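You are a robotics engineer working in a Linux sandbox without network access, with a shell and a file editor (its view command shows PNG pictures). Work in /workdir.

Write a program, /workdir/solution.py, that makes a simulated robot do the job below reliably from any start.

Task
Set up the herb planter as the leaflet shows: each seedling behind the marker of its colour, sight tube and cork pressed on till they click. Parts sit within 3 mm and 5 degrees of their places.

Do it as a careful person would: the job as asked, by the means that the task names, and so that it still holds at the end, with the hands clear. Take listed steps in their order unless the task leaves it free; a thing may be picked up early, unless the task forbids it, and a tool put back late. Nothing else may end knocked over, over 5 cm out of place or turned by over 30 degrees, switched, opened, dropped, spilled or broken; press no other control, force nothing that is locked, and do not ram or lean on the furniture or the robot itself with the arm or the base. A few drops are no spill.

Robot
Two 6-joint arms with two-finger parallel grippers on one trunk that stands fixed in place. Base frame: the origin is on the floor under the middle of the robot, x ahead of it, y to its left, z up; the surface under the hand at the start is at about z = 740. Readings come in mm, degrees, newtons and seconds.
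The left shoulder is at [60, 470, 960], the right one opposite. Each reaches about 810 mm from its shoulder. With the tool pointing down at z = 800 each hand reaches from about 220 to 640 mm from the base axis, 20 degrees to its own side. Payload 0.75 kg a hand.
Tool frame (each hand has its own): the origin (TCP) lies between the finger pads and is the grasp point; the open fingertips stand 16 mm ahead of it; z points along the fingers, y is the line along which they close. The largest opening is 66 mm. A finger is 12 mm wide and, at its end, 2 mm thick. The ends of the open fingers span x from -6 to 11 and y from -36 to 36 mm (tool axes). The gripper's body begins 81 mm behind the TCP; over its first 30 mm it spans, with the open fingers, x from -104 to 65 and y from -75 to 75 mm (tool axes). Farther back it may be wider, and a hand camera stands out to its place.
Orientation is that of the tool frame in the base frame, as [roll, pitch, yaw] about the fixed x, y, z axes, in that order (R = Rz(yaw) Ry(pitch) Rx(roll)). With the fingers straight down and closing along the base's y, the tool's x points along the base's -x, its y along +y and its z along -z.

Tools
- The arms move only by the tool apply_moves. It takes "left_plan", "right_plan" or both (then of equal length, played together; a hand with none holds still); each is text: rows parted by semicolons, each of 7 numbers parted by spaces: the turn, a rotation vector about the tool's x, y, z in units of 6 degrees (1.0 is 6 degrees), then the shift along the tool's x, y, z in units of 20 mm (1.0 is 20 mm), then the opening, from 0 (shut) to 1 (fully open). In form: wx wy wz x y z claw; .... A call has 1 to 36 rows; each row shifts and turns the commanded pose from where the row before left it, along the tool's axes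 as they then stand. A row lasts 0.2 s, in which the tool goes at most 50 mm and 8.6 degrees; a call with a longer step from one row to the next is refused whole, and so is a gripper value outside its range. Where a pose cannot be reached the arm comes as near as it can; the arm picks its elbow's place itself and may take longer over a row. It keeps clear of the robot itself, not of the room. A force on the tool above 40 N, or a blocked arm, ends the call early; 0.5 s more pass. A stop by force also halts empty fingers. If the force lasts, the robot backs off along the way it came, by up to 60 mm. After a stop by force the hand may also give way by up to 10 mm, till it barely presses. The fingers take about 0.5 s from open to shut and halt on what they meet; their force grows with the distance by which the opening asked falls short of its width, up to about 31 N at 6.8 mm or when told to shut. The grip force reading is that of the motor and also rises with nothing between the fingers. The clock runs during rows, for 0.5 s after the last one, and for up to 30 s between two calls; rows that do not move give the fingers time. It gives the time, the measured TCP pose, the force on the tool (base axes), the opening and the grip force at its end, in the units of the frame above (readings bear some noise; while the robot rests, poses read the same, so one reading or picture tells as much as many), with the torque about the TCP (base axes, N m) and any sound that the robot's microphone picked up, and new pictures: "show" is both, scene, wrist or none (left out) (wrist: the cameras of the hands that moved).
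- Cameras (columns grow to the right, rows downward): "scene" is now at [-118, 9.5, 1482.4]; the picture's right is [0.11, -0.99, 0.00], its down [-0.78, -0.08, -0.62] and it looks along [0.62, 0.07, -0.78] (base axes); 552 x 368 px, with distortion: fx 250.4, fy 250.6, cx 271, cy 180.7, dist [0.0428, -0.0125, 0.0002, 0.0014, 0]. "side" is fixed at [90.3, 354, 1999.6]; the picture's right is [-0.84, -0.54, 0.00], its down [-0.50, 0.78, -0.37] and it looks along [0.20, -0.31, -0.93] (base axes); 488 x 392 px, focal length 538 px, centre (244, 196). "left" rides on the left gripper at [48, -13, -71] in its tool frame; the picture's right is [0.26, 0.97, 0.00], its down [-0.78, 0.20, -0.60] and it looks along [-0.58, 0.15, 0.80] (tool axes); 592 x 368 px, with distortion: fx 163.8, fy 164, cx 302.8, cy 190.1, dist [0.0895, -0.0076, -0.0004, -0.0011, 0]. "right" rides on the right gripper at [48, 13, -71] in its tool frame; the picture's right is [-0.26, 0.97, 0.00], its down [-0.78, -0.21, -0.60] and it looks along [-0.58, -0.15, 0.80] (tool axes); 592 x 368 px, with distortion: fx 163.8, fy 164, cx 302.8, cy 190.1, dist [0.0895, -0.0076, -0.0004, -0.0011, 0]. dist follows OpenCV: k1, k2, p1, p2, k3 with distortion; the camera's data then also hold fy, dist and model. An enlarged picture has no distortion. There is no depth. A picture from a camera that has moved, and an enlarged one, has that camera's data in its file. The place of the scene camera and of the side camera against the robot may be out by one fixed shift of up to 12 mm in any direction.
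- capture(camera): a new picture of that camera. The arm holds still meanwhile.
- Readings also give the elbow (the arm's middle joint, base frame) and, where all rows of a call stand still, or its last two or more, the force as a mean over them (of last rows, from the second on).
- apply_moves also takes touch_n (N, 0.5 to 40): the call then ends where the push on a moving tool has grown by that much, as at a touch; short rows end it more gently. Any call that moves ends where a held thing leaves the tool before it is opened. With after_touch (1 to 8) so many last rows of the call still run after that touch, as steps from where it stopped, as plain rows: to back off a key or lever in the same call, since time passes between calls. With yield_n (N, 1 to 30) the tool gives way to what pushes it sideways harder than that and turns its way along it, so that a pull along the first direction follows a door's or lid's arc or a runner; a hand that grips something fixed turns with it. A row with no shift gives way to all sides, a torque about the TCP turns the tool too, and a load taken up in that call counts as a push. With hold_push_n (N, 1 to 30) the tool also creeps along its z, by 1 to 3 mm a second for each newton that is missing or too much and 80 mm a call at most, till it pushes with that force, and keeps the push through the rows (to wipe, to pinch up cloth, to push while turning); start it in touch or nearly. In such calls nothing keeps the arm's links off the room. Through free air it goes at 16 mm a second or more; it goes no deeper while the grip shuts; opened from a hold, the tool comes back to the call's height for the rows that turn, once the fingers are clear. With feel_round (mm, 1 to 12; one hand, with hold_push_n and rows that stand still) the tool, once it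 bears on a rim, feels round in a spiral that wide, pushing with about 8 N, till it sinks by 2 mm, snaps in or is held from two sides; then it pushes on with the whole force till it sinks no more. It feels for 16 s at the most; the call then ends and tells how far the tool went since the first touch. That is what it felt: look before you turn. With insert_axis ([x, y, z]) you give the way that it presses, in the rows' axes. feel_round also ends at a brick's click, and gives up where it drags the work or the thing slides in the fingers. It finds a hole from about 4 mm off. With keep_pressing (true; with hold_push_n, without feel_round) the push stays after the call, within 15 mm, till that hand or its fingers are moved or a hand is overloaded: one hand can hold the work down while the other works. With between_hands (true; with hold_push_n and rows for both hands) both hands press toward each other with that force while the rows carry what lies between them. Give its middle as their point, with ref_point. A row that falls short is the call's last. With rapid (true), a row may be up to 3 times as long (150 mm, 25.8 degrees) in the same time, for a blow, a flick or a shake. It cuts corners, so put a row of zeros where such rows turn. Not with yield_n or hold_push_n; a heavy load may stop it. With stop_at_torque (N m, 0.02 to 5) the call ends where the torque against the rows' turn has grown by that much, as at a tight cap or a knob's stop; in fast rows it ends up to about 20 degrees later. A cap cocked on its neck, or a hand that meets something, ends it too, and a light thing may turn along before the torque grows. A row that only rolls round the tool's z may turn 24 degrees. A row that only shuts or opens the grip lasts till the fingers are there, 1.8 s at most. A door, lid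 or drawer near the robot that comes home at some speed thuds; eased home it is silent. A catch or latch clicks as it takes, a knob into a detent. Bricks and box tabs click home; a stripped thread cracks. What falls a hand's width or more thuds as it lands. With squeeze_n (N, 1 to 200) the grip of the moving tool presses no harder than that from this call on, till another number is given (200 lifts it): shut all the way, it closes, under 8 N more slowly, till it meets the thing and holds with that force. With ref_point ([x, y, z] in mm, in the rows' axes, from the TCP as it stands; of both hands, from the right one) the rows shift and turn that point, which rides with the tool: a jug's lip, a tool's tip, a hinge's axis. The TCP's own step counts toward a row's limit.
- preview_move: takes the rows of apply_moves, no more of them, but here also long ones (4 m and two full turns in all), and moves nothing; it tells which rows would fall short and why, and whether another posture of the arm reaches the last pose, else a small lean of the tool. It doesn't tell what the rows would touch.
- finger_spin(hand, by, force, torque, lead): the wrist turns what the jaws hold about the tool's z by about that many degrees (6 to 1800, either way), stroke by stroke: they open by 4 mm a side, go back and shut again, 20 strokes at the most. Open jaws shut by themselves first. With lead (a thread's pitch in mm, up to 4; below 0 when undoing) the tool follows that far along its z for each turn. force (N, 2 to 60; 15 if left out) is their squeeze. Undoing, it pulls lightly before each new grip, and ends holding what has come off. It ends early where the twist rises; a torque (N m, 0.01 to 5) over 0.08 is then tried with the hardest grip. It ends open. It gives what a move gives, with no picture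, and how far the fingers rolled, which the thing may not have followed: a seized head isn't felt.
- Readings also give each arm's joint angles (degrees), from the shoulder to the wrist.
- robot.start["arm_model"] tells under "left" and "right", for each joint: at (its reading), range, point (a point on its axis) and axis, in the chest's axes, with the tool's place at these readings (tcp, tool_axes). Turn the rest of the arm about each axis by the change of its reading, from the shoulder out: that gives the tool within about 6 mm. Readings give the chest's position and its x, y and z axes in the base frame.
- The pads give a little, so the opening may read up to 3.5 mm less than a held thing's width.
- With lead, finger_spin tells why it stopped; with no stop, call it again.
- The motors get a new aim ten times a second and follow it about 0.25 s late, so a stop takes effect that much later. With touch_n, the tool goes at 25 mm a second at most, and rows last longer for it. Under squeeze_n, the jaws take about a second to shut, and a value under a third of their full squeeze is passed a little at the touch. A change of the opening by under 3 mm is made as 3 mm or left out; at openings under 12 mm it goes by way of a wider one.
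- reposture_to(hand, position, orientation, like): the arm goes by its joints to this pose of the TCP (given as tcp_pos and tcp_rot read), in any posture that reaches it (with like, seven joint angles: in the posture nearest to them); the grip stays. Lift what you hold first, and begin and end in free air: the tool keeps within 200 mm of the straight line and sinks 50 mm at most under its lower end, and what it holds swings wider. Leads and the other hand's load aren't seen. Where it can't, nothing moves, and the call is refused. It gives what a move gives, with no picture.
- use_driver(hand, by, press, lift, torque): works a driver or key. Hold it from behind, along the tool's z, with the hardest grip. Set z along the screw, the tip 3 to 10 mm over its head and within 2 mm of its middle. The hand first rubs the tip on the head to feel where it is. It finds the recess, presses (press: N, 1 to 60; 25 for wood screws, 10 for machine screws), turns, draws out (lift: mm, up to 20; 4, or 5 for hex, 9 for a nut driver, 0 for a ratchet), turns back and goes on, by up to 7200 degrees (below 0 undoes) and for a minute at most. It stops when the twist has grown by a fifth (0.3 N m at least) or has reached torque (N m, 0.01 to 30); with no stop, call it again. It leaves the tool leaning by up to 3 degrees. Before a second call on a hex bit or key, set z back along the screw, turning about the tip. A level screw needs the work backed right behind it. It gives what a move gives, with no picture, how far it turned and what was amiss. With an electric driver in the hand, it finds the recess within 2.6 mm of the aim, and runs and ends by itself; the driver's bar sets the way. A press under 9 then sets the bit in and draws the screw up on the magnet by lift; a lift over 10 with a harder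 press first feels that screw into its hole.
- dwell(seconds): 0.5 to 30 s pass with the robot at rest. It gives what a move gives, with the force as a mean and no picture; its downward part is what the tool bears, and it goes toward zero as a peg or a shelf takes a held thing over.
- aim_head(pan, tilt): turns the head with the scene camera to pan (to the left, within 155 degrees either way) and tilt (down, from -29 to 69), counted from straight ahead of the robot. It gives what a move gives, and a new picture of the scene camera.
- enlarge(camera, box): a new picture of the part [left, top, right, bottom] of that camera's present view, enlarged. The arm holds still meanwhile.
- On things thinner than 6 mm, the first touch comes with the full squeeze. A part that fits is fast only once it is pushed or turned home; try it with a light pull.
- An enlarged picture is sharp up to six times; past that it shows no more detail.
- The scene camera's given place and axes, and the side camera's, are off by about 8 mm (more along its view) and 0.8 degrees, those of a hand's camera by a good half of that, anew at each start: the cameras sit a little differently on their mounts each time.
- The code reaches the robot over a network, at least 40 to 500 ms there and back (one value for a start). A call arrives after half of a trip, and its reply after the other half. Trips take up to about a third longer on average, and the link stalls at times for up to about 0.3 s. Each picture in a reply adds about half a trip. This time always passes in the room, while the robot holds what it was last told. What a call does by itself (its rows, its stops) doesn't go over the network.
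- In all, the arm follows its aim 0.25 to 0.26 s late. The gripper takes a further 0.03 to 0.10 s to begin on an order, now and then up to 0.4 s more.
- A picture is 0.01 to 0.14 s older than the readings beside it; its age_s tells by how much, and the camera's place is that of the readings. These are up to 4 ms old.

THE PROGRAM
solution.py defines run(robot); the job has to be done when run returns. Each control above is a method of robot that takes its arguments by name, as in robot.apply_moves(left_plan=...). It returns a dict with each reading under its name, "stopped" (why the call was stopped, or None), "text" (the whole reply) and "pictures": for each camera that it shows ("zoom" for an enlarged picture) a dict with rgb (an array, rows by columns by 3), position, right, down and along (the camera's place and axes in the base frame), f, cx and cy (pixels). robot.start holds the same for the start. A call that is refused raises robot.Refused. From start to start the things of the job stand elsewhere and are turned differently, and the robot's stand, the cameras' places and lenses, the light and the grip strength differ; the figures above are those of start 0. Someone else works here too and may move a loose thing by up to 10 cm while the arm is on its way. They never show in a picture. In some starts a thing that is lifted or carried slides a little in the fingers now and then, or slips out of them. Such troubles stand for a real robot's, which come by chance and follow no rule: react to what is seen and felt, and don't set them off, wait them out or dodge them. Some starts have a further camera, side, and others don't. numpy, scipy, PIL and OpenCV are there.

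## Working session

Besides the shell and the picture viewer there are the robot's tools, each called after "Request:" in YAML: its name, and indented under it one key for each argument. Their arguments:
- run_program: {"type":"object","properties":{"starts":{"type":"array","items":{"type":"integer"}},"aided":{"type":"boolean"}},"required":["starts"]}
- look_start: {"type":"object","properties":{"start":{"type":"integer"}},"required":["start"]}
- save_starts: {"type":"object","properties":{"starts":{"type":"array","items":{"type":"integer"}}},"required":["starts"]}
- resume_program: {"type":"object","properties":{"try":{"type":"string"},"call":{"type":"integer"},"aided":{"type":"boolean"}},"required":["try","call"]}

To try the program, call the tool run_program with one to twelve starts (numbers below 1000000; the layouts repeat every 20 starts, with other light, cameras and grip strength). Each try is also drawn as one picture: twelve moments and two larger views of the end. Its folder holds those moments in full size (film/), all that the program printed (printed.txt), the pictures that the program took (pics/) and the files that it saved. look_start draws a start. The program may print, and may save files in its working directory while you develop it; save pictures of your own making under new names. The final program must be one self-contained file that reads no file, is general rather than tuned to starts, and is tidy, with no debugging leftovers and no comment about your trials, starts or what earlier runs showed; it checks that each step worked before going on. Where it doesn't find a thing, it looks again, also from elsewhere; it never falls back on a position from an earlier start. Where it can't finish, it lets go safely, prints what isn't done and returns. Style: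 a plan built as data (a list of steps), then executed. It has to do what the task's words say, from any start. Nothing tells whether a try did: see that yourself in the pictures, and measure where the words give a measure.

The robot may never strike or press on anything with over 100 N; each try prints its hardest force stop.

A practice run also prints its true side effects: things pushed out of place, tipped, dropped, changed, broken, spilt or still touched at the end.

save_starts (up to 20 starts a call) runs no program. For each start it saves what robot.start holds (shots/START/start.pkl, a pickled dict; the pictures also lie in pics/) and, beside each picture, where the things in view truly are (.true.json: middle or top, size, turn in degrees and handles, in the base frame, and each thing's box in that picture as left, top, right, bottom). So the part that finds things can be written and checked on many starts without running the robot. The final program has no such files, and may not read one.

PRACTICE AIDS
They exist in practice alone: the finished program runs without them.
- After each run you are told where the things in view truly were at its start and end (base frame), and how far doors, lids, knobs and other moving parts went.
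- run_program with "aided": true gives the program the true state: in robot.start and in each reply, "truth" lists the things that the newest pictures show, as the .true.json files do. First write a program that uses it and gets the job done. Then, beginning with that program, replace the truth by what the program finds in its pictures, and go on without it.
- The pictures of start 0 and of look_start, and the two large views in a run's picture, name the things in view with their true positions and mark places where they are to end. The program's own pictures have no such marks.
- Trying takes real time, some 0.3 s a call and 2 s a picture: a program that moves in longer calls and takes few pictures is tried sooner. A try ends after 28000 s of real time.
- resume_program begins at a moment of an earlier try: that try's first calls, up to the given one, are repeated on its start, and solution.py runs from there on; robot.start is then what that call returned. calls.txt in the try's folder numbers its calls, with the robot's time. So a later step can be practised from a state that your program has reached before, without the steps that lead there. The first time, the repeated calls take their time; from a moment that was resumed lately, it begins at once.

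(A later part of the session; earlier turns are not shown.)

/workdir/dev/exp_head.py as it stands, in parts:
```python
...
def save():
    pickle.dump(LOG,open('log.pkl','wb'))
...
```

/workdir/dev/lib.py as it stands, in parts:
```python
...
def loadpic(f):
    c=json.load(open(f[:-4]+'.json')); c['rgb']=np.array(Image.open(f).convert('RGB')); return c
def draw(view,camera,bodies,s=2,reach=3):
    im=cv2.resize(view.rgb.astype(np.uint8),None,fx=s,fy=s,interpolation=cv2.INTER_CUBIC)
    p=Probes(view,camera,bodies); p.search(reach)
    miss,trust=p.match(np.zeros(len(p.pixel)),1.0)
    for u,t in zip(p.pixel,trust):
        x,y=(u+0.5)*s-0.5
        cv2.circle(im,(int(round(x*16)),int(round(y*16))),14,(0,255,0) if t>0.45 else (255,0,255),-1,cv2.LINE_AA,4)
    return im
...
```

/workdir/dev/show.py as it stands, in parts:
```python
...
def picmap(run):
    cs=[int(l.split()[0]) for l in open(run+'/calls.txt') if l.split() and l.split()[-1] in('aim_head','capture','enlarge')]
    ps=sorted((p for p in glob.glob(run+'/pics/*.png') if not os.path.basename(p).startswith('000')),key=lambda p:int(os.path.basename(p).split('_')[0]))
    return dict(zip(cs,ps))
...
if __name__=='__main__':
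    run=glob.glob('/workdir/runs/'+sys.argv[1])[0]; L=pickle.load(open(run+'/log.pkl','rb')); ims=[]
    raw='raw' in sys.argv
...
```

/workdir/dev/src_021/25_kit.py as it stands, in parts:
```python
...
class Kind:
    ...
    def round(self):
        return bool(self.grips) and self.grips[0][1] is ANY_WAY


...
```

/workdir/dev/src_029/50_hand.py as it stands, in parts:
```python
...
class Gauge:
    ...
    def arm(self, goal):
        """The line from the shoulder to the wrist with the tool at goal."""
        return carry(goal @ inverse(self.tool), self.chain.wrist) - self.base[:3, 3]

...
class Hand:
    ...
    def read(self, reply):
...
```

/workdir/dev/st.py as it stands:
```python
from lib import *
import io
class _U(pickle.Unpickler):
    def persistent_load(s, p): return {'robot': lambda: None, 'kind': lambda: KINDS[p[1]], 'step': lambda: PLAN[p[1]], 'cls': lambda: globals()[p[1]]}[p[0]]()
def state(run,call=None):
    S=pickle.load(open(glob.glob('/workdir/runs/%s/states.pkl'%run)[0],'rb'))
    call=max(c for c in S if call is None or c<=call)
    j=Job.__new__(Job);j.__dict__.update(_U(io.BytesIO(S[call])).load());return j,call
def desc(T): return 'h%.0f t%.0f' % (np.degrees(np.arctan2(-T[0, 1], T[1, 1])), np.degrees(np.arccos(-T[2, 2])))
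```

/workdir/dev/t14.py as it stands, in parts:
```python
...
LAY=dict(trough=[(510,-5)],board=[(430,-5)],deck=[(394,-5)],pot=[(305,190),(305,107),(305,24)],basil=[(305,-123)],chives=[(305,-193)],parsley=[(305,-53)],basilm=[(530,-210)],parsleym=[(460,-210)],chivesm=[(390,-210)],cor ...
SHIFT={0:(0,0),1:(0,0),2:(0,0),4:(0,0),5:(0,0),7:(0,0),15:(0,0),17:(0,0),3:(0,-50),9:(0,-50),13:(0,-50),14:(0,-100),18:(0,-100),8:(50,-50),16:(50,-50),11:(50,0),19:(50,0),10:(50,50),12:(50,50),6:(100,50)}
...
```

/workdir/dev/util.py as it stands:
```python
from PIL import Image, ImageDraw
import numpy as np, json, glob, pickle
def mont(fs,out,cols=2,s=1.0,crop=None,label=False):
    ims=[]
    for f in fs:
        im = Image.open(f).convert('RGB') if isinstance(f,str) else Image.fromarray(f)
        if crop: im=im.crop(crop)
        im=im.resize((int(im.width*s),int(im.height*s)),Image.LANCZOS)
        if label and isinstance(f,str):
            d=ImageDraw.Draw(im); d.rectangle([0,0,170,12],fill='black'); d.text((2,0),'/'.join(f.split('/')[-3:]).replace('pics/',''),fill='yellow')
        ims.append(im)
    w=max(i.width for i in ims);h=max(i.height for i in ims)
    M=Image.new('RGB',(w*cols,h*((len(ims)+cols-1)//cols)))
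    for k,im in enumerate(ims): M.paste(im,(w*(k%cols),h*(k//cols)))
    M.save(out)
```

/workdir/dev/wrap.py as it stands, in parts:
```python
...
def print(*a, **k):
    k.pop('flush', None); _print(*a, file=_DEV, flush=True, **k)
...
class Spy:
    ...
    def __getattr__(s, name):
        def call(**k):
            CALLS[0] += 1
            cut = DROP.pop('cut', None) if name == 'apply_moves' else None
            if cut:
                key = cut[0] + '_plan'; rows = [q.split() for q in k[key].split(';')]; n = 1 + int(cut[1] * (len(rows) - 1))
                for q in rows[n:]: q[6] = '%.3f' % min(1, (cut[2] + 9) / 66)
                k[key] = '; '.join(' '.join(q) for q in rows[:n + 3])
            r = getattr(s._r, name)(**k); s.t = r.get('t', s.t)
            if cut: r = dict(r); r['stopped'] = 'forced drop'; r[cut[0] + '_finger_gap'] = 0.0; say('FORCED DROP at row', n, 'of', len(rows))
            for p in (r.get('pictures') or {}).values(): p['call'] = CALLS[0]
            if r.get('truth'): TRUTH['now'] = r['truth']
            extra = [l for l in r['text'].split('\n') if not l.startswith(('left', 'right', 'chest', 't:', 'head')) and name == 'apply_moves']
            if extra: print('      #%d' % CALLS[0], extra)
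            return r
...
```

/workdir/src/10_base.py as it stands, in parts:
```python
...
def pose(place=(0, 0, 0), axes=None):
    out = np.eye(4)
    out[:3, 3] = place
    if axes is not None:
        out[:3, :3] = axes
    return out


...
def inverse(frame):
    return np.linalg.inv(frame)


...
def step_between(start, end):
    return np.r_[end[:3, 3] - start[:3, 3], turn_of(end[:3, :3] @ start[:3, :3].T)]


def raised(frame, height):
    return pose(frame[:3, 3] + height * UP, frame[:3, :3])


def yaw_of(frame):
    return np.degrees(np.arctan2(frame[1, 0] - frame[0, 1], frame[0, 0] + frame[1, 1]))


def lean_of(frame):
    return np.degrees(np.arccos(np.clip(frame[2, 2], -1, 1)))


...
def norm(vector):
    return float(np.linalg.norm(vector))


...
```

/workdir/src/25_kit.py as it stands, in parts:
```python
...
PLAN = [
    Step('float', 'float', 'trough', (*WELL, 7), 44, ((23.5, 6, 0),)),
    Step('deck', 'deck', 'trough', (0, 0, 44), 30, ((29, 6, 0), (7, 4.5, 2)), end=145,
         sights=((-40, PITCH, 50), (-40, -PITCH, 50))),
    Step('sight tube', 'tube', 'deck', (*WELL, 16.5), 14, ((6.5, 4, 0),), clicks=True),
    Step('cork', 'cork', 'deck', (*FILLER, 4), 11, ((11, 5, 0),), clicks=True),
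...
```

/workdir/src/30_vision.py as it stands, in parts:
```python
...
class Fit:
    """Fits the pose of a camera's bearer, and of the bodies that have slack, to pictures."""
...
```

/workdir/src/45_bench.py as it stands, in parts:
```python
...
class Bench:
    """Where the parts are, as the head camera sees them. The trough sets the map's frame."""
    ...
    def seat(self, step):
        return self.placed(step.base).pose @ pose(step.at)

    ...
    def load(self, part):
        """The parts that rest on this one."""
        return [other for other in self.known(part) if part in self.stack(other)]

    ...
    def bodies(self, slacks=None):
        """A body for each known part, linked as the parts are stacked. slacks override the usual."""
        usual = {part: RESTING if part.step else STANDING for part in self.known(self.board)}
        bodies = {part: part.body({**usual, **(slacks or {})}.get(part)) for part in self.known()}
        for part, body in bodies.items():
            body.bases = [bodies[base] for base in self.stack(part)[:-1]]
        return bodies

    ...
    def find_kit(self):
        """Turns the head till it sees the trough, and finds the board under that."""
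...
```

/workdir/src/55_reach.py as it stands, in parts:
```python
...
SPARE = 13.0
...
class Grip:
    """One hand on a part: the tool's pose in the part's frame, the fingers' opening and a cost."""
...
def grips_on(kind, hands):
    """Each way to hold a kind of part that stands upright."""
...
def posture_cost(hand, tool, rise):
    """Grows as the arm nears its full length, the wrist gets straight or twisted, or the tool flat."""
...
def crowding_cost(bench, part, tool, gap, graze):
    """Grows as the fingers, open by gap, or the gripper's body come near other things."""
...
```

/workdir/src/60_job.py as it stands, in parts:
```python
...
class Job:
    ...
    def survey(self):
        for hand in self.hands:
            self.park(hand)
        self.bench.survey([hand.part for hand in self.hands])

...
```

```bash
cd /workdir/dev && cat lib.py t16.py | head -80; cat > t60.py <<'E'
from st import *
j,c=state('030_start166',88)
b=j.bench;h=j.hands[0];print(c,h.part.name)
step=PLAN[1];part=h.part
g=Grip(h,inverse(h.hold),h.held_gap+SPARE)
T=b.seat(step)@g.tool
print(desc(T),norm(h.gauge.arm(T)),norm(h.gauge.arm(raised(T,40))),posture_cost(h,T,40),crowding_cost(b,part,T,g.opening,0))
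j,c=state('030_start166',70)
b=j.bench;part=[p for p in b.parts if p.name=='deck'][0]
for g in grips_on(part.kind,j.hands):
    T=b.seat(step)@g.tool;A=part.pose@g.tool;h=g.hand
    print(h.side,desc(T),g.tool[1,3].round(),'%.0f %.0f'%(norm(h.gauge.arm(T)),norm(h.gauge.arm(raised(T,40)))),'%.2f %.2f | %.2f %.2f'%(posture_cost(h,T,40),crowding_cost(b,part,T,g.opening,0),posture_cost(h,A,40),crowding_cost(b,part,A,g.opening,0)))
E
python3 t60.py; python3 show.py 030_start168 6 7
```

```text
import glob, json, pickle, sys, os
import numpy as np
from PIL import Image
sys.path.insert(0,'/workdir/dev')
from util import mont
np.set_printoptions(precision=2, suppress=True, linewidth=200)
for f in sorted(glob.glob('/workdir/src/[1-8]*.py')):
    exec(compile(open(f).read(),f,'exec'),globals())
def loadpic(f):
    c=json.load(open(f[:-4]+'.json')); c['rgb']=np.array(Image.open(f).convert('RGB')); return c
def draw(view,camera,bodies,s=2,reach=3):
    im=cv2.resize(view.rgb.astype(np.uint8),None,fx=s,fy=s,interpolation=cv2.INTER_CUBIC)
    p=Probes(view,camera,bodies); p.search(reach)
    miss,trust=p.match(np.zeros(len(p.pixel)),1.0)
    for u,t in zip(p.pixel,trust):
        x,y=(u+0.5)*s-0.5
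        cv2.circle(im,(int(round(x*16)),int(round(y*16))),14,(0,255,0) if t>0.45 else (255,0,255),-1,cv2.LINE_AA,4)
    return im
def tcp(o,side): return pose(o[side+'_tcp_pos'],Rotation.from_euler('xyz',o[side+'_tcp_rot'],degrees=True).as_matrix())
from t14 import *
class R: pass
def world(shift,start=0):
    r=R();r.start=pickle.load(open('/workdir/shots/%d/start.pkl'%start,'rb'))
    b=Bench(r);cnt={}
    for p in b.parts:
        n=p.name.replace(' seedling','').replace(' marker','m');k=cnt.get(n,0);cnt[n]=k+1
        p.pose=pose((*(np.array(LAY[n][k])+shift),752))
    return b,[Hand(r,s) for s in('left','right')]
def desc(T):
    z=T[:3,2];return 'h%.0f t%.0f'%(np.degrees(np.arctan2(-T[0,1],T[1,1])),np.degrees(np.arccos(-z[2])))
if __name__=='__main__':
  for shift in sorted(set(SHIFT.values())):
    b,H=world(shift);print('shift',shift)
    for h in H: h.angles=h.swing(h.angles,h.home,40)[-1]
    for step in PLAN:
        t=time.time()
        for k in range(3):
            legs=[(first_leg(b,H,p,step),p) for p in sorted([p for p in b.parts if p.name==step.kind and p.step is None],key=lambda p:-p.pose[1,3])[:1]]
            legs=[l for l in legs if l[0]]
            if not legs: print('  ',step.name,'NO WAY');p=[p for p in b.parts if p.name==step.kind and p.step is None][0];p.pose=b.seat(step);p.step=step;break
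            leg,p=min(legs,key=lambda l:l[0].cost);h=leg.hand
            A,B=p.pose@leg.grip,b.seat(leg.step)@leg.grip
            print('  ',step.name,'->',leg.step.name,np.array(leg.step.at) if leg.step is not step else '',h.side,'cost %.2f'%leg.cost,desc(A),'y%.0f'%leg.grip[1,3],'%.0f %.0f'%(norm(h.gauge.arm(A)),norm(h.gauge.arm(B))),h.swing(h.angles,A,40)[-1].round(),h.swing(h.angles,B,40)[-1].round(),'%.1fs'%(time.time()-t))
            p.pose=b.seat(leg.step)
            if leg.step is step: p.step=step;break
87 deck
h-0 t19 577.1105120950856 581.9036552926663 0.3620535369423514 inf
left h-0 t10 35.0 651 656 inf 0.19 | 0.14 0.22
left h-0 t15 35.0 636 641 inf 0.19 | 0.14 0.23
left h-0 t20 35.0 622 626 inf 0.19 | 0.18 0.28
left h-0 t25 35.0 608 612 inf 0.19 | 0.25 0.41
left h-0 t30 35.0 595 599 inf 0.19 | 0.36 0.83
left h-0 t10 -35.0 694 699 inf 0.19 | inf 0.72
left h-0 t15 -35.0 681 685 inf 0.19 | inf inf
left h-0 t20 -35.0 667 672 inf 0.19 | 0.71 inf
left h-0 t25 -35.0 654 658 inf 0.19 | 0.40 inf
left h-0 t30 -35.0 642 646 inf 0.19 | 0.35 inf
left h-0 t10 118.0 605 611 inf 0.74 | 0.08 0.22
left h-0 t15 118.0 590 595 inf 0.74 | 0.12 0.22
left h-0 t20 118.0 574 579 0.29 0.74 | 0.19 0.24
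left h-0 t25 118.0 559 564 0.15 0.74 | 0.32 0.30
left h-0 t30 118.0 545 549 0.17 0.74 | 0.53 0.52
left h-0 t10 -118.0 751 756 inf 0.74 | inf inf
left h-0 t15 -118.0 739 743 inf 0.74 | inf inf
left h-0 t20 -118.0 726 730 inf 0.74 | inf inf
left h-0 t25 -118.0 715 718 inf 0.74 | inf inf
left h-0 t30 -118.0 703 707 inf 0.74 | inf inf
right h-0 t10 35.0 751 755 inf 0.19 | inf 0.22
right h-0 t15 35.0 738 742 inf 0.19 | inf 0.23
right h-0 t20 35.0 726 730 inf 0.19 | inf 0.28
right h-0 t25 35.0 715 718 inf 0.19 | inf 0.41
right h-0 t30 35.0 704 707 inf 0.19 | inf 0.83
right h-0 t10 -35.0 702 706 inf 0.19 | inf 0.72
right h-0 t15 -35.0 688 692 inf 0.19 | inf inf
right h-0 t20 -35.0 675 679 inf 0.19 | inf inf
right h-0 t25 -35.0 663 667 inf 0.19 | 0.78 inf
right h-0 t30 -35.0 651 654 inf 0.19 | 0.48 inf
right h-0 t10 118.0 813 817 inf 0.74 | inf 0.22
right h-0 t15 118.0 802 805 inf 0.74 | inf 0.22
right h-0 t20 118.0 791 794 inf 0.74 | inf 0.24
right h-0 t25 118.0 780 783 inf 0.74 | inf 0.30
right h-0 t30 118.0 770 773 inf 0.74 | inf 0.52
right h-0 t10 -118.0 648 653 inf 0.74 | 0.14 inf
right h-0 t15 -118.0 634 638 inf 0.74 | 0.14 inf
right h-0 t20 -118.0 619 624 inf 0.74 | 0.18 inf
right h-0 t25 -118.0 606 610 inf 0.74 | 0.25 inf
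right h-0 t30 -118.0 593 597 inf 0.74 | 0.36 inf
```

View /workdir/dev/o.png

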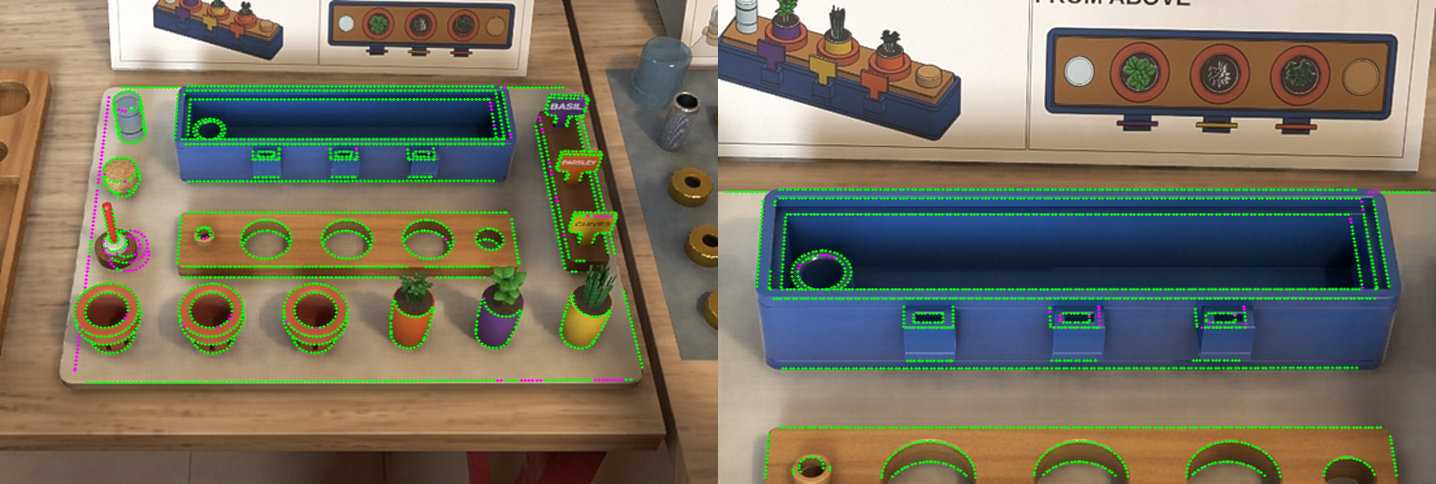

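```bash
cd /workdir/dev && ls; diff src_029/45_bench.py ../src/45_bench.py | head -120; head -8 ../runs/030_start168/calls.txt; ls ../runs | wc -l
```

```text
D.pkl
ba.py
build.sh
ed.py
exp1.py
exp2.py
exp3.py
exp4.py
exp5.py
exp6.py
exp_head.py
finger.pkl
jl.py
lg
lib.py
model0.py
o.png
o1.png
opt.json
pecks.py
plot.py
poses.pkl
seat.py
show.py
src_021
src_023
src_026
src_029
st.py
t1.py
t10.py
t11.py
t12.py
t13.py
t14.py
t15.py
t16.py
t17.py
t2.py
t20.py
t21.py
t22.py
t23.py
t24.py
t25.py
t26.py
t3.py
t30.py
t31.py
t32.py
t33.py
t34.py
t35.py
t36.py
t37.py
t38.py
t4.py
t40.py
t41.py
t42.py
t43.py
t44.py
t45.py
t5.py
t50.py
t51.py
t52.py
t53.py
t6.py
t60.py
t7.py
t8.py
t9.py
tr
util.py
wrap.py
5a6
> ASKEW = (4, 4, 3, 7, 7, 5)
60,61c61,62
<     points = carry(body.before(camera), points)
<     depth, stuff, _ = trace([body], camera, np.zeros(3), unit(points), 'table')
---
>     points, eye = carry(body.before(camera), points), view.mount[:3, 3]
>     depth, stuff, _ = trace([body], camera, eye, unit(points - eye), 'table')
63c64
<         & (depth < trace(others, camera, np.zeros(3), unit(points), 'table')[0])
---
>         & (depth < trace(others, camera, eye, unit(points - eye), 'table')[0])
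117,120c118,130
<     def ground(self, points):
<         """The points, brought to the height of the board or of the table round it."""
<         inside = (np.abs(carry(inverse(self.board.pose), points)[:, :2]) < BOARD[:2]).all(axis=1)
<         return np.c_[points[:, :2], self.board.pose[2, 3] - BOARD[2] * ~inside]
---
>     def ground(self, points, part):
>         """The points where they are free for the part, at the height of what it would rest on."""
>         points = np.c_[points[:, :2], np.full(len(points), self.board.pose[2, 3] - BOARD[2])]
>         others = self.known(part, *self.load(part))
>         for other in others:
>             if other.kind.floor:
>                 over = np.abs(carry(inverse(other.pose), points)[:, :2]) < other.kind.floor[:2]
>                 level = other.pose[2, 3] + other.kind.floor[2]
>                 points[:, 2] = np.maximum(points[:, 2], level * over.all(axis=1))
>         for other in others:
>             foot = carry(inverse(other.pose), points + 4 * UP)
>             points = points[other.kind.shape.clearance(foot) > 3]
>         return points
143,144c153,154
<     def guesses(self, part, view, camera):
<         """Likely poses of a part: in a socket or a seat, or standing on or near the board."""
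---
>     def guesses(self, part, view, camera, area, pitch=0):
>         """Likely poses of a part at this pitch: in a socket or a seat, or loose in the area."""
149,160c159,170
<         step, turns = (3, yaws(0, 0, 1)) if part.kind.round else (5, yaws(yaw, 40, 2.5))
<         places = self.ground(lattice(self.board.pose, BOARD[:2] + 60, step))
<         for other in self.known(self.board, part, *self.load(part)):
<             foot = carry(inverse(other.pose), places + 2 * UP)
<             places = places[other.kind.shape.clearance(foot) > 3]
<         return [self.board.pose @ pose((*socket, 0)) for socket in part.kind.sockets] \
<             + [self.seat(berth) for berth in self.berths(part)] \
<             + distinct(scan(view, camera, shape, turns, places, step), 4)
< 
<     def search(self, part, view, camera):
<         """The pose at which the view shows the part, with what rests on it, if it does."""
<         load, best = self.load(part), (SHOWN, None)
---
>         if pitch % 180:
>             step, turns = 4, range(0, 360, 12)
>         else:
>             step, turns = (3, [0]) if part.kind.round else (5, yaw + np.arange(-60, 60.1, 2.5))
>         found = distinct(scan(view, camera, shape, [shape.resting(pitch, yaw) for yaw in turns],
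>                               self.ground(lattice(*area, step), part), step), 4)
>         return found if pitch else found + [self.seat(berth) for berth in self.berths(part)] \
>             + [self.board.pose @ pose((*socket, 0)) for socket in part.kind.sockets]
> 
>     def trial(self, part, view, camera, frame, slack, reaches=(5, 3, 2)):
>         """How well the view shows the part and its load once fitted from frame, and at what pose."""
>         load = self.load(part)
162,171c172,193
<         for frame in self.guesses(part, view, camera):
<             body = Body(part.kind.shape, frame, np.multiply(STANDING, 3))
<             riders = [Body(other.kind.shape, frame @ inverse(part.pose) @ other.pose)
<                       for other in load]
<             for rider in riders:
<                 rider.bases = [body]
<             fit = Fit(camera, FIXED, others + riders + [body]).run([view], (5, 3, 2))
<             if body.seen > 12 and part.kind.colour in (None, colour_of(view, camera, body, others)):
<                 best = max(best, (fit.support, body.pose), key=FIRST)
<         return best[1]
---
>         body = Body(part.kind.shape, frame, slack, pivot=part.kind.shape.middle)
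>         riders = [Body(other.kind.shape, frame @ inverse(part.pose) @ other.pose) for other in load]
>         for rider in riders:
>             rider.bases = [body]
>         fit = Fit(camera, FIXED, others + riders + [body]).run([view], reaches)
>         right = body.seen > 12 and part.kind.colour in (None, colour_of(view, camera, body, others))
>         return fit.support * right, body.pose
> 
>     def search(self, part, view, camera, area=None):
>         """The pose at which the view shows the part, if it does: upright, lying or else askew."""
>         area, found = area or (self.board.pose, BOARD[:2] + 60), []
>         for pitch in (0, *part.kind.falls):
>             for frame in self.guesses(part, view, camera, area, pitch):
>                 support, frame = self.trial(part, view, camera, frame, np.multiply(STANDING, 3))
>                 found.append((support - 0.05 * bool(pitch), frame))
>             if max(found, key=FIRST)[0] > 0.8:
>                 break
>         else:
>             for _, frame in sorted(found, key=FIRST)[-5:] if part.kind.holds else ():
>                 support, frame = self.trial(part, view, camera, frame, ASKEW, (9, 5, 3, 2))
>                 found.append((support - 0.15, frame))
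>         return max([(SHOWN, None)] + found, key=FIRST)[1]
1 2.6 s apply_moves
2 5.0 s apply_moves
3 6.3 s aim_head
4 7.4 s enlarge
5 8.7 s capture
6 8.8 s enlarge
7 8.8 s enlarge
8 34.9 s apply_moves
78
```

```bash
cd /workdir/dev && cat > t61.py <<'E'
"""replay of the first survey on all recorded runs"""
from show import *
from t14 import LAY,SHIFT
from multiprocessing import Pool
class Rep:
    def __init__(s,run):
        s.p=sorted((p for p in glob.glob(run+'/pics/*.png') if not os.path.basename(p).startswith('000')),key=lambda p:int(os.path.basename(p).split('_')[0]))
    def nxt(s,k):
        f=s.p.pop(0); assert k in f,(k,f); return {'pictures':{k:loadpic(f)}}
    def aim_head(s,**k): return s.nxt('scene')
    def capture(s,**k): return s.nxt('scene')
    def enlarge(s,**k): return s.nxt('zoom')
def ok(run):
    l=[x.split()[-1] for x in open(run+'/calls.txt').read().split('\n')[:7] if x.split()]
    return l==['apply_moves','apply_moves','aim_head','enlarge','capture','enlarge','enlarge']
SUP={}
_rf=Bench.refit
def one(run):
    import time;t=time.time()
    b=Bench(Rep(run))
    last={}
    _run=Fit.run
    def fr(s,v,r): _run(s,v,r); last['f']=s; return s
    Fit.run=fr
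    try: b.survey()
    except Exception as e: return os.path.basename(run)+' ERR %r'%e
    finally: Fit.run=_run
    T=inverse(b.trough.pose); out=os.path.basename(run)+' board %s yaw %.1f sup %.2f'%((T@b.board.pose)[:2,3].round(1),yaw_of(T@b.board.pose),last['f'].bodies[1].support)
    out+=' min %.2f'%min(x.support for x in last['f'].bodies)
    cnt={}
    for p in b.parts[2:]:
        n=p.name.replace(' seedling','').replace(' marker','m')
        if p.pose is None: out+=' MISSING '+n; continue
        e=min(norm((T@p.pose)[:2,3]-(np.array(q)-(510,-5))) for q in LAY[n])
        if e>4 or lean_of(p.pose)>0.1 or abs(p.pose[2,3]-752)>0.5: out+=' | %s e%.1f z%.0f l%.0f'%(n,e,p.pose[2,3],lean_of(p.pose))
    return out+' %.0fs'%(time.time()-t)
if __name__=='__main__':
    runs=[r for r in sorted(glob.glob('/workdir/runs/'+(sys.argv[1] if len(sys.argv)>1 else '*'))) if os.path.exists(r+'/calls.txt') and ok(r)]
    for o in Pool(2).imap(one,runs): print(o,flush=True)
E
OMP_NUM_THREADS=1 python3 t61.py
```

```text
011_start0 board [-80.8  -0.1] yaw -0.1 sup 0.96 min 0.91 19s
012_start0 board [-80.8  -0.2] yaw -0.1 sup 0.97 min 0.92 18s
017_start0 board [-80.7  -0.2] yaw -0.1 sup 0.97 min 0.92 18s
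017_start1 board [-80.7  -0.2] yaw -0.1 sup 0.95 min 0.89 18s
017_start3 board [-80.   -0.1] yaw -0.0 sup 0.91 min 0.91 18s
018_start0 board [-80.8  -0.2] yaw -0.1 sup 0.96 min 0.92 18s
018_start1 board [-80.7  -0.3] yaw -0.1 sup 0.95 min 0.91 18s
018_start3 board [-80.   -0.1] yaw 0.0 sup 0.93 min 0.93 18s
018_start8 board [-80.6  -0.1] yaw -0.1 sup 0.97 min 0.94 18s
020_start3 ERR AssertionError(('scene', '/workdir/runs/020_start3/pics/077_zoom.png'))
022_start1 board [-80.7  -0.3] yaw -0.1 sup 0.94 min 0.91 18s
022_start3 board [-80.7  -0. ] yaw -0.1 sup 0.91 min 0.89 18s
023_start0 board [-80.7  -0.2] yaw -0.1 sup 0.97 min 0.92 17s
023_start10 board [-80.8  -0.1] yaw -0.1 sup 0.91 min 0.91 17s
023_start14 board [-80.5  -0. ] yaw -0.0 sup 0.98 min 0.95 17s
023_start6 board [-80.9  -0.1] yaw -0.1 sup 0.92 min 0.92 18s
023_start8 board [-80.6  -0. ] yaw -0.1 sup 0.98 min 0.92 18s
024_start11 board [-80.9  -0.2] yaw -0.1 sup 0.94 min 0.93 18s
024_start3 board [-80.3  -0.1] yaw -0.0 sup 0.88 min 0.88 17s
024_start6 board [-80.9  -0.2] yaw -0.1 sup 0.91 min 0.91 19s
024_start8 board [-80.6  -0.1] yaw -0.1 sup 0.97 min 0.89 19s
027_start106 board [-80.7  -0. ] yaw -0.2 sup 0.87 min 0.87 18s
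027_start108 board [-80.7  -0. ] yaw -0.1 sup 0.97 min 0.92 17s
027_start110 board [-80.9  -0.1] yaw -0.1 sup 0.87 min 0.87 17s
027_start114 board [-80.6  -0.1] yaw -0.0 sup 0.98 min 0.95 17s
028_start123 board [-80.8  -0.1] yaw -0.1 sup 0.97 min 0.89 17s
028_start126 board [-80.9  -0.1] yaw -0.1 sup 0.91 min 0.91 17s
028_start128 board [-80.6   0.1] yaw -0.1 sup 0.96 min 0.95 17s
028_start130 board [-80.9  -0.2] yaw -0.1 sup 0.93 min 0.93 17s
028_start131 board [-80.8   0. ] yaw -0.2 sup 0.94 min 0.94 18s
028_start134 board [-80.7  -0.2] yaw -0.0 sup 0.96 min 0.92 18s
029_start140 board [-81.1  -0.2] yaw -0.1 sup 0.96 min 0.95 17s
029_start141 board [-80.9  -0.3] yaw -0.1 sup 0.94 min 0.94 17s
029_start142 board [-80.7  -0.2] yaw -0.1 sup 0.95 min 0.87 17s
029_start143 board [-80.7  -0.1] yaw -0.1 sup 0.97 min 0.94 17s
029_start144 board [-80.9  -0.1] yaw -0.1 sup 0.96 min 0.93 18s
029_start145 board [-80.7  -0.3] yaw -0.1 sup 0.96 min 0.95 17s
029_start147 board [-80.9  -0.2] yaw -0.1 sup 0.95 min 0.94 17s
029_start149 board [-80.7   0. ] yaw -0.1 sup 0.98 min 0.94 17s
029_start152 board [-80.9  -0.1] yaw -0.1 sup 0.90 min 0.89 17s
029_start156 board [-80.9  -0.1] yaw -0.1 sup 0.99 min 0.90 16s
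029_start158 board [-80.8  -0.1] yaw -0.1 sup 0.96 min 0.85 17s
029_start159 board [-80.9  -0.2] yaw -0.1 sup 0.94 min 0.89 17s
030_start160 board [-80.7  -0.2] yaw -0.1 sup 0.97 min 0.95 17s
030_start161 board [-80.9  -0.2] yaw -0.1 sup 0.96 min 0.96 17s
030_start163 board [-80.6  -0.1] yaw -0.0 sup 0.96 min 0.92 18s
030_start166 board [-80.8  -0.1] yaw -0.1 sup 0.91 min 0.91 18s
030_start168 board [-82.6  -7.8] yaw 0.0 sup 0.67 min 0.67 | deck e14.2 z769 l2 | pot e4.6 z752 l0 | basil e4.7 z752 l0 | chives e7.1 z752 l0 | basilm e8.5 z752 l0 | chivesm e7.5 z752 l0 | parsleym e8.0 z752 l0 | float e3.3 z749 l1 21s
030_start170 board [-80.8  -0.1] yaw -0.1 sup 0.91 min 0.91 18s
030_start171 board [-80.7  -0. ] yaw -0.1 sup 0.94 min 0.94 18s
030_start174 board [-81.1  -0.1] yaw -0.1 sup 0.97 min 0.92 18s
```

```bash
cd /workdir/dev && cat > t62.py <<'E'
from t61 import *
_t=Bench.trial
def tr(s,part,view,camera,frame,slack,reaches=(5,3,2)):
    r=_t(s,part,view,camera,frame,slack,reaches)
    if part is s.board:
        T=inverse(s.trough.pose);print('  guess',(T@frame)[:2,3],'%.1f'%yaw_of(T@frame),'->',(T@r[1])[:2,3],'%.1f'%yaw_of(T@r[1]),'%.2f'%r[0], 'cam',step_between(view.given,camera))
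    return r
Bench.trial=tr
for r in sys.argv[1:]:
    b=Bench(Rep('/workdir/runs/'+r));print(r);b.find_kit()
E
python3 t62.py 030_start168 030_start166 027_start106 029_start149
```

```text
030_start168
  guess [-84. -12.] -0.0 -> [-83.08  -8.34] -0.0 0.57 cam [30.8   7.59 21.75 -1.26  2.38  0.3 ]
  guess [-102.   -6.] -6.0 -> [-102.22   -4.92] -5.7 0.26 cam [30.8   7.59 21.75 -1.26  2.38  0.3 ]
  guess [-66. -12.] -3.0 -> [-66.17 -11.05] -3.1 0.28 cam [30.8   7.59 21.75 -1.26  2.38  0.3 ]
  guess [-150.   -6.] -3.0 -> [-150.31   -5.15] -2.6 0.23 cam [30.8   7.59 21.75 -1.26  2.38  0.3 ]
  guess [-120.   -6.] -3.0 -> [-121.19   -6.68] -3.3 0.31 cam [30.8   7.59 21.75 -1.26  2.38  0.3 ]
030_start166
  guess [-78.   0.] 0.0 -> [-80.55  -0.49] -0.0 0.77 cam [-10.87  -2.47   4.66   0.3   -0.18  -0.06]
  guess [-90.  -0.] -3.0 -> [-88.79  -0.98] -2.4 0.54 cam [-10.87  -2.47   4.66   0.3   -0.18  -0.06]
  guess [-102.    0.] -6.0 -> [-99.97  -2.04] -5.6 0.46 cam [-10.87  -2.47   4.66   0.3   -0.18  -0.06]
  guess [-66.   0.] 3.0 -> [-68.4   -0.77] 3.4 0.40 cam [-10.87  -2.47   4.66   0.3   -0.18  -0.06]
  guess [-6.  0.] -3.0 -> [-5.54 -2.55] -2.4 0.33 cam [-10.87  -2.47   4.66   0.3   -0.18  -0.06]
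027_start106
  guess [-78.  -0.] 0.0 -> [-80.53  -0.12] -0.2 0.75 cam [ 1.7  -2.17 15.71  0.28  0.73 -0.09]
  guess [-90.  -0.] -3.0 -> [-89.37  -0.89] -2.8 0.46 cam [ 1.7  -2.17 15.71  0.28  0.73 -0.09]
  guess [-102.    0.] 0.0 -> [-103.34   -0.46] 0.2 0.39 cam [ 1.7  -2.17 15.71  0.28  0.73 -0.09]
  guess [-66.  -0.] 3.0 -> [-68.29   0.5 ] 3.2 0.30 cam [ 1.7  -2.17 15.71  0.28  0.73 -0.09]
  guess [-6. -0.] -3.0 -> [-5.69 -2.39] -2.7 0.29 cam [ 1.7  -2.17 15.71  0.28  0.73 -0.09]
029_start149
  guess [-78.   0.] -0.0 -> [-80.68  -0.13] -0.1 0.89 cam [ 9.55 -4.77 -2.93  0.3   0.47 -0.15]
  guess [-90.  -0.] -3.0 -> [-89.79  -0.91] -2.7 0.57 cam [ 9.55 -4.77 -2.93  0.3   0.47 -0.15]
  guess [-6.  0.] -3.0 -> [-4.47 -1.06] -2.2 0.38 cam [ 9.55 -4.77 -2.93  0.3   0.47 -0.15]
  guess [-108.   -0.] -0.0 -> [-109.98   -0.2 ] -0.0 0.52 cam [ 9.55 -4.77 -2.93  0.3   0.47 -0.15]
  guess [-36.  -0.] -12.0 -> [-37.19   0.31] -11.9 0.33 cam [ 9.55 -4.77 -2.93  0.3   0.47 -0.15]
```

```bash
cd /workdir/dev && cat > t62.py <<'E'
from t61 import *
_run=Fit.run
ims=[]
def fr(s,v,r):
    _run(s,v,r)
    if len(s.bodies)==1: print('  fit',r,step_between(s.start,s.bearer),s.bodies[0].pose[:3,3],'%.1f %.2f'%(yaw_of(s.bodies[0].pose),s.support)); ims.append(draw(v[0],s.bearer,s.bodies,1.3))
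    return s
Fit.run=fr
for r in sys.argv[1:]:
    b=Bench(Rep('/workdir/runs/'+r));print(r);b.find_kit()
Image.fromarray(np.hstack(ims[:2])).save('o.png')
E
python3 t62.py 030_start168 030_start166 027_start106 029_start149 027_start108 028_start128
```

```text
030_start168
  fit (12, 5) [ 0. -0. -0. -0.  0. -0.] [593.52 -45.43 752.  ] -0.0 0.81
  fit (5, 3, 2) [30.8   7.59 21.75 -1.26  2.38  0.3 ] [590.34 -49.39 752.  ] 1.4 0.91
030_start166
  fit (12, 5) [-0.  0.  0.  0. -0.  0.] [591.75  31.4  752.  ] 0.1 0.96
  fit (5, 3, 2) [-10.87  -2.47   4.66   0.3   -0.18  -0.06] [590.    32.45 752.  ] -0.2 1.00
027_start106
  fit (12, 5) [-0.  0.  0.  0. -0.  0.] [620.03  47.47 752.  ] 0.2 0.98
  fit (5, 3, 2) [ 1.7  -2.17 15.71  0.28  0.73 -0.09] [619.69  48.4  752.  ] -0.1 0.99
029_start149
  fit (12, 5) [-0. -0. -0.  0.  0. -0.] [533.95 -60.88 752.  ] 0.4 0.93
  fit (5, 3, 2) [ 9.55 -4.77 -2.93  0.3   0.47 -0.15] [530.25 -63.12 752.  ] 0.1 1.00
027_start108
  fit (12, 5) [-0. -0. -0.  0.  0. -0.] [573.73 -54.98 752.  ] -0.4 0.99
  fit (5, 3, 2) [ 5.44  1.15  2.55 -0.29  0.47  0.07] [571.   -56.21 752.  ] -0.1 1.00
028_start128
  fit (12, 5) [ 0.  0.  0.  0. -0.  0.] [545.15 -43.52 752.  ] -0.7 0.89
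  fit (5, 3, 2) [-11.29   5.32   9.25  -0.4   -0.32   0.19] [550.07 -40.98 752.  ] -0.1 1.00
```

View /workdir/dev/o.png

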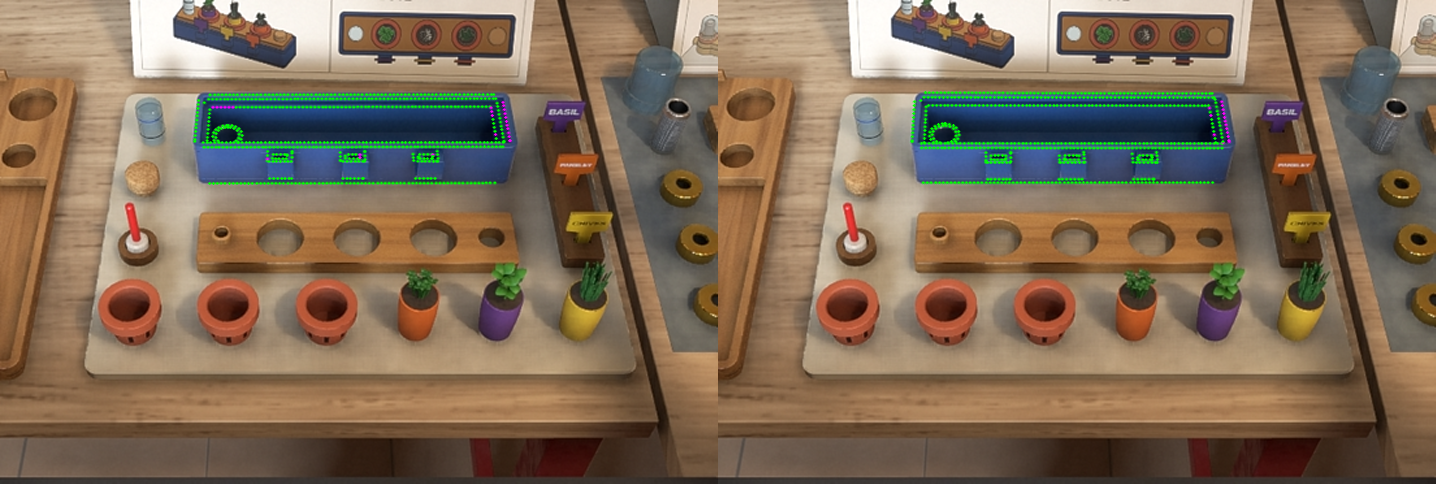

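```bash
cd /workdir/dev && python3 show.py 030_start166 65 88 && W=170 ./lg 030_start166 280 350 | grep -v "line_up\|sink" | head -40
```

```text
Traceback (most recent call last):
  File "/workdir/dev/show.py", line 23, in <module>
    e=[e for e in L if int(c) in e['calls']][-1]
      ~~~~~~~~~~~~~~~~~~~~~~~~~~~~~~~~~~~~~~^^^^
IndexError: list index out of range
```

View /workdir/dev/o.png

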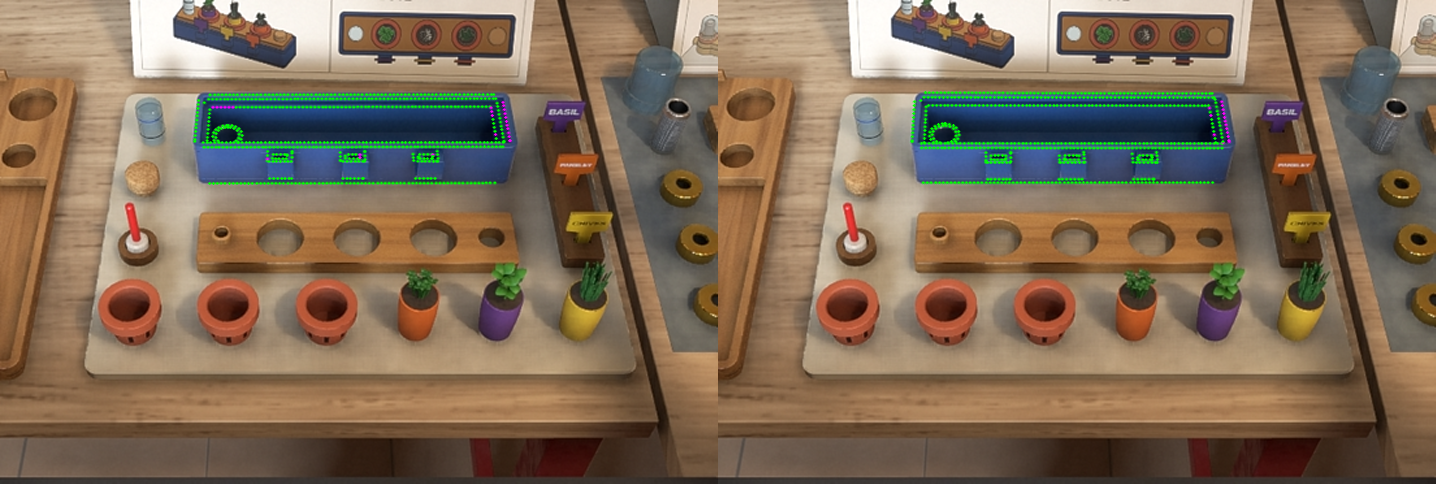

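```bash
cd /workdir/dev && sed -n '62,66p;86,91p' ../runs/030_start166/calls.txt | tr '\n' ';'; python3 show.py 030_start166 65 ; python3 - <<'E'
import pickle
L=pickle.load(open('/workdir/runs/030_start166/log.pkl','rb'))
print([e['calls'] for e in L if 60<e['calls'][0]<100])
E
W=170 ./lg 030_start166 276 350 | grep -v "line_up\|sink" | head -40
```

```text
62 126.7 s capture;63 127.4 s enlarge;64 131.1 s apply_moves;65 131.4 s capture;66 135.2 s apply_moves;86 165.1 s apply_moves;87 167.5 s apply_moves;88 169.6 s apply_moves;89 169.9 s capture;90 170.7 s enlarge;91 174.4 s apply_moves;[[62, 63], [65], [69, 70], [69, 70], [72], [75, 76], [84, 85], [89, 90], [94, 95], [94, 95], [97, 98]]
#279 fit2 left d=[0.2 1.2 0.9 -0.2 -0.4 0] 0.84 | trough [-1.2 0.3 0 0 0 -0.2] 1380/0.96 | ?cork 231/0.10 | deck [0.6 -0.2 0.7 -0.6 -2.8 0] 1888/0.92
#279 off [4 4.7 31.7 1.1 -2.6 0.7] gap 54.0 F [-5.7 2.9 -0.6]
Trouble: the cork seems to have been moved
#284 survey missing ['deck'] cork 0.57
#284 PUT deck gap 54.0 h-1 t17
#288 fit2 left d=[0 -1.3 -0.3 0.5 0.2 0] 0.84 | trough [-2.1 -0.7 0 0 0 -0.4] 1629/0.95 | ?cork 237/0.04 | deck [0.1 -0.1 -0.2 -0.1 0 -0.1] 1876/0.92
#288 off [-3.8 -1.2 27.9 1.3 1.6 0] gap 54.0 F [-6.4 4.4 -0.4]
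#292 fit2 left d=[1.1 -0.5 0.3 -0.1 -0.2 -0.4] 0.84 | trough [0.6 -0.3 0 0 0 -0.5] 1573/0.93 | ?cork 213/0.04 | deck [0 0.1 0.1 0.1 0.1 0] 1925/0.93
#292 off [0.2 -1.5 29.8 -0.1 -0.4 0.1] gap 54.0 F [10.3 -6 -1.7]
#300 fit2 left d=[0 0.5 -0.4 0 0.2 0.1] 0.84 | trough [0.2 0.3 0 0 0 0.4] 1422/0.94 | ?cork 218/0.03 | deck [0.1 0 0 -0.1 0 -0.1] 1939/0.92
#300 off [-2.1 1.8 20.7 0.7 0.5 -0.4] gap 54.0 F [-5.7 3.7 -1.2]
#304 fit2 left d=[-0.6 0.9 0.3 -0.2 0 0.1] 0.81 | trough [0 0.5 0 0 0 0.1] 1330/0.95 | ?cork 297/0.06 | deck [0 0 0.1 0 0 0] 1850/0.93
#304 off [2.7 0.3 19.9 -2.5 -0.9 0] gap 54.0 F [9 -5.5 -2.3]
#315 fit2 left d=[0.4 -0.4 -0.2 0.2 0.4 0.3] 0.76 | trough [-0.4 -0.8 0 0 0 -0.3] 1532/0.86 | ?cork 307/0.01 | deck [0.4 -0.2 -0.1 -1.5 -6.7 -0.1] 1903/0.93
#315 off [1.1 0 10.3 -0.9 -6.4 1.2] gap 53.6 F [2.5 -0.3 -4.1]
#325 fit2 left d=[0.3 -0.6 -0.5 0.3 0.2 0.3] 0.78 | trough [0.4 -0.1 0 0 0 0] 1563/0.88 | ?cork 274/0.01 | deck [0.2 0 0.1 -1.3 -6.8 0] 1892/0.93
#325 off [5.3 -3.3 15.3 -1.1 -7.2 0.9] gap 54.0 F [10.7 -5.2 -2.1]
Trouble: the left hand cannot reach that far
#330 survey missing ['deck'] cork 0.57
#330 PUT stop (np.float64(-45.0), np.float64(-20.0), np.float64(0.0)) gap 54.0 h-1 t5
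#333 fit2 left d=[-0.8 1.9 0 -0.6 0.2 0.3] 0.92 | board [0 0 0 0 0 0] 126/0.95 | deck [-0.3 0.2 0.2 0.1 -0.2 0.2] 1244/0.91
#333 off [-10.4 2.9 7.6 0.4 1 -0.2] gap 54.0 F [-2.8 1.7 0.3]
#336 fit1 left d=[-0.1 -0.6 0.1 0 0.2 0.2] 0.94 | board [0 0 0 0 0 0] 167/0.95 | deck [0.2 -0.3 -0.6 0 0.6 -0.1] 1294/0.89
#336 off [0.6 -3.5 2 0.1 0.5 0.2] gap 54.0 F [-4.9 4.7 6.8]
#337 push 5 [0.4 -1.3 -3.6 1.4 -0.6 -0.8] F [3.2 -4.4 8.4]
#339 fit1 left d=[0.1 -0.3 0.3 0.1 0 0] 0.95 | board [0 0 0 0 0 0] 175/0.95 | deck [-0.2 0.1 -0.4 1.2 1 -0.4] 1284/0.89
#339 off [1 -1.5 1.1 0.3 0.3 -0.5] gap 53.6 F [3.2 -4.4 8.4]
#344 fit1 left d=[0.1 0 0.1 0 -0.1 0] 0.93 | deck [-0.7 0 1.8 0.1 0.3 -0.3] 1441/0.90
#344 off [2 -2.3 1.8 0.1 0.3 -0.9] gap 65.9 F [-0.3 -0.5 -2.8]
#344 FETCH deck [466.3 10.1 752] lean 0 left h-1 t20 t 544.1
#346 fit1 left d=[0 -0.3 -0.1 0.1 -0.3 -0.3] 0.94 | deck [0.5 0.5 0 0 0 -0.1] 592/0.94
#350 fit1 left d=[-0.5 0.3 -0.3 0 -0.3 -0.3] 0.91 | deck [-1 0.2 0 0 0 -0.2] 1001/0.86
```

View /workdir/dev/o.png

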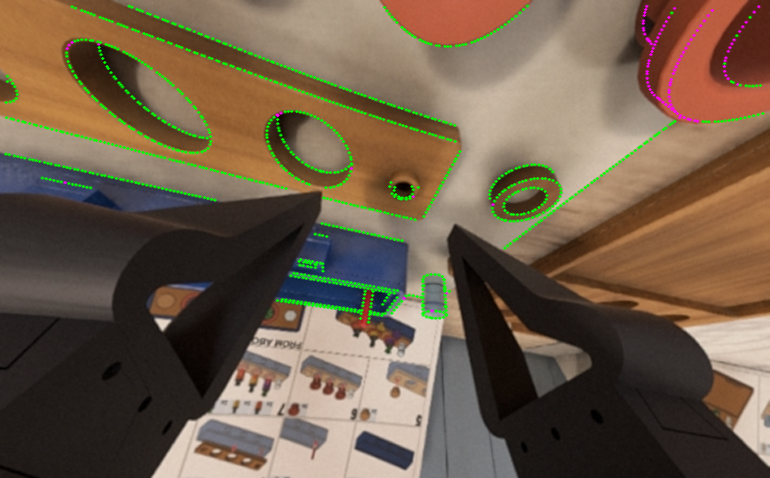

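```bash
cd /workdir/runs && for d in 02[2-9]_* 030_*; do f=$d/dev.txt; [ -f $f ] || continue; awk -v d=$d '/FORCED DROP/{forced=1} /SLIP/{ if(!forced) print d, $0; forced=0} ' $f; [ "${d:0:3}" -lt 29 ] && grep -h "slipped out" $f | sed "s/^/$d /"; done | sed -E 's/ +/ /g' | cut -c1-170 | sort | uniq -c; echo; cat 029_start140/printed.txt | head; ls 029_start140; grep -l "slid\|slip" 029_*/* 028_*/* 2>/dev/null | head -20
```

```text
      1 023_start6 chives marker: the chives marker has slipped out of the right hand
      1 027_start106 basil marker: the basil marker has slipped out of the left hand
      1 027_start108 deck: the deck has slipped out of the left hand
      1 027_start110 deck: the deck has slipped out of the left hand
      1 028_start126 Trouble: the chives marker has slipped out of the right hand
      2 028_start126 Trouble: the deck has slipped out of the left hand
      1 030_start168 #452 SLIP pot at [385.4 -31. 782.6] from [382.3 -32.9 752. ] ['move', 'draw_out', 'fetch'] F [-0.1 -0.4 -2.8]

calls.txt
dev.txt
film
film.png
joint.pkl
log.pkl
pics
printed.txt
solution.py
states.pkl
029_start140/solution.py
029_start141/solution.py
029_start142/solution.py
029_start143/solution.py
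029_start144/solution.py
029_start145/solution.py
029_start147/solution.py
029_start149/solution.py
029_start152/solution.py
029_start156/solution.py
029_start158/solution.py
029_start159/solution.py
028_start123/solution.py
028_start126/dev.txt
028_start126/solution.py
028_start128/solution.py
028_start130/solution.py
028_start131/solution.py
028_start134/solution.py
```

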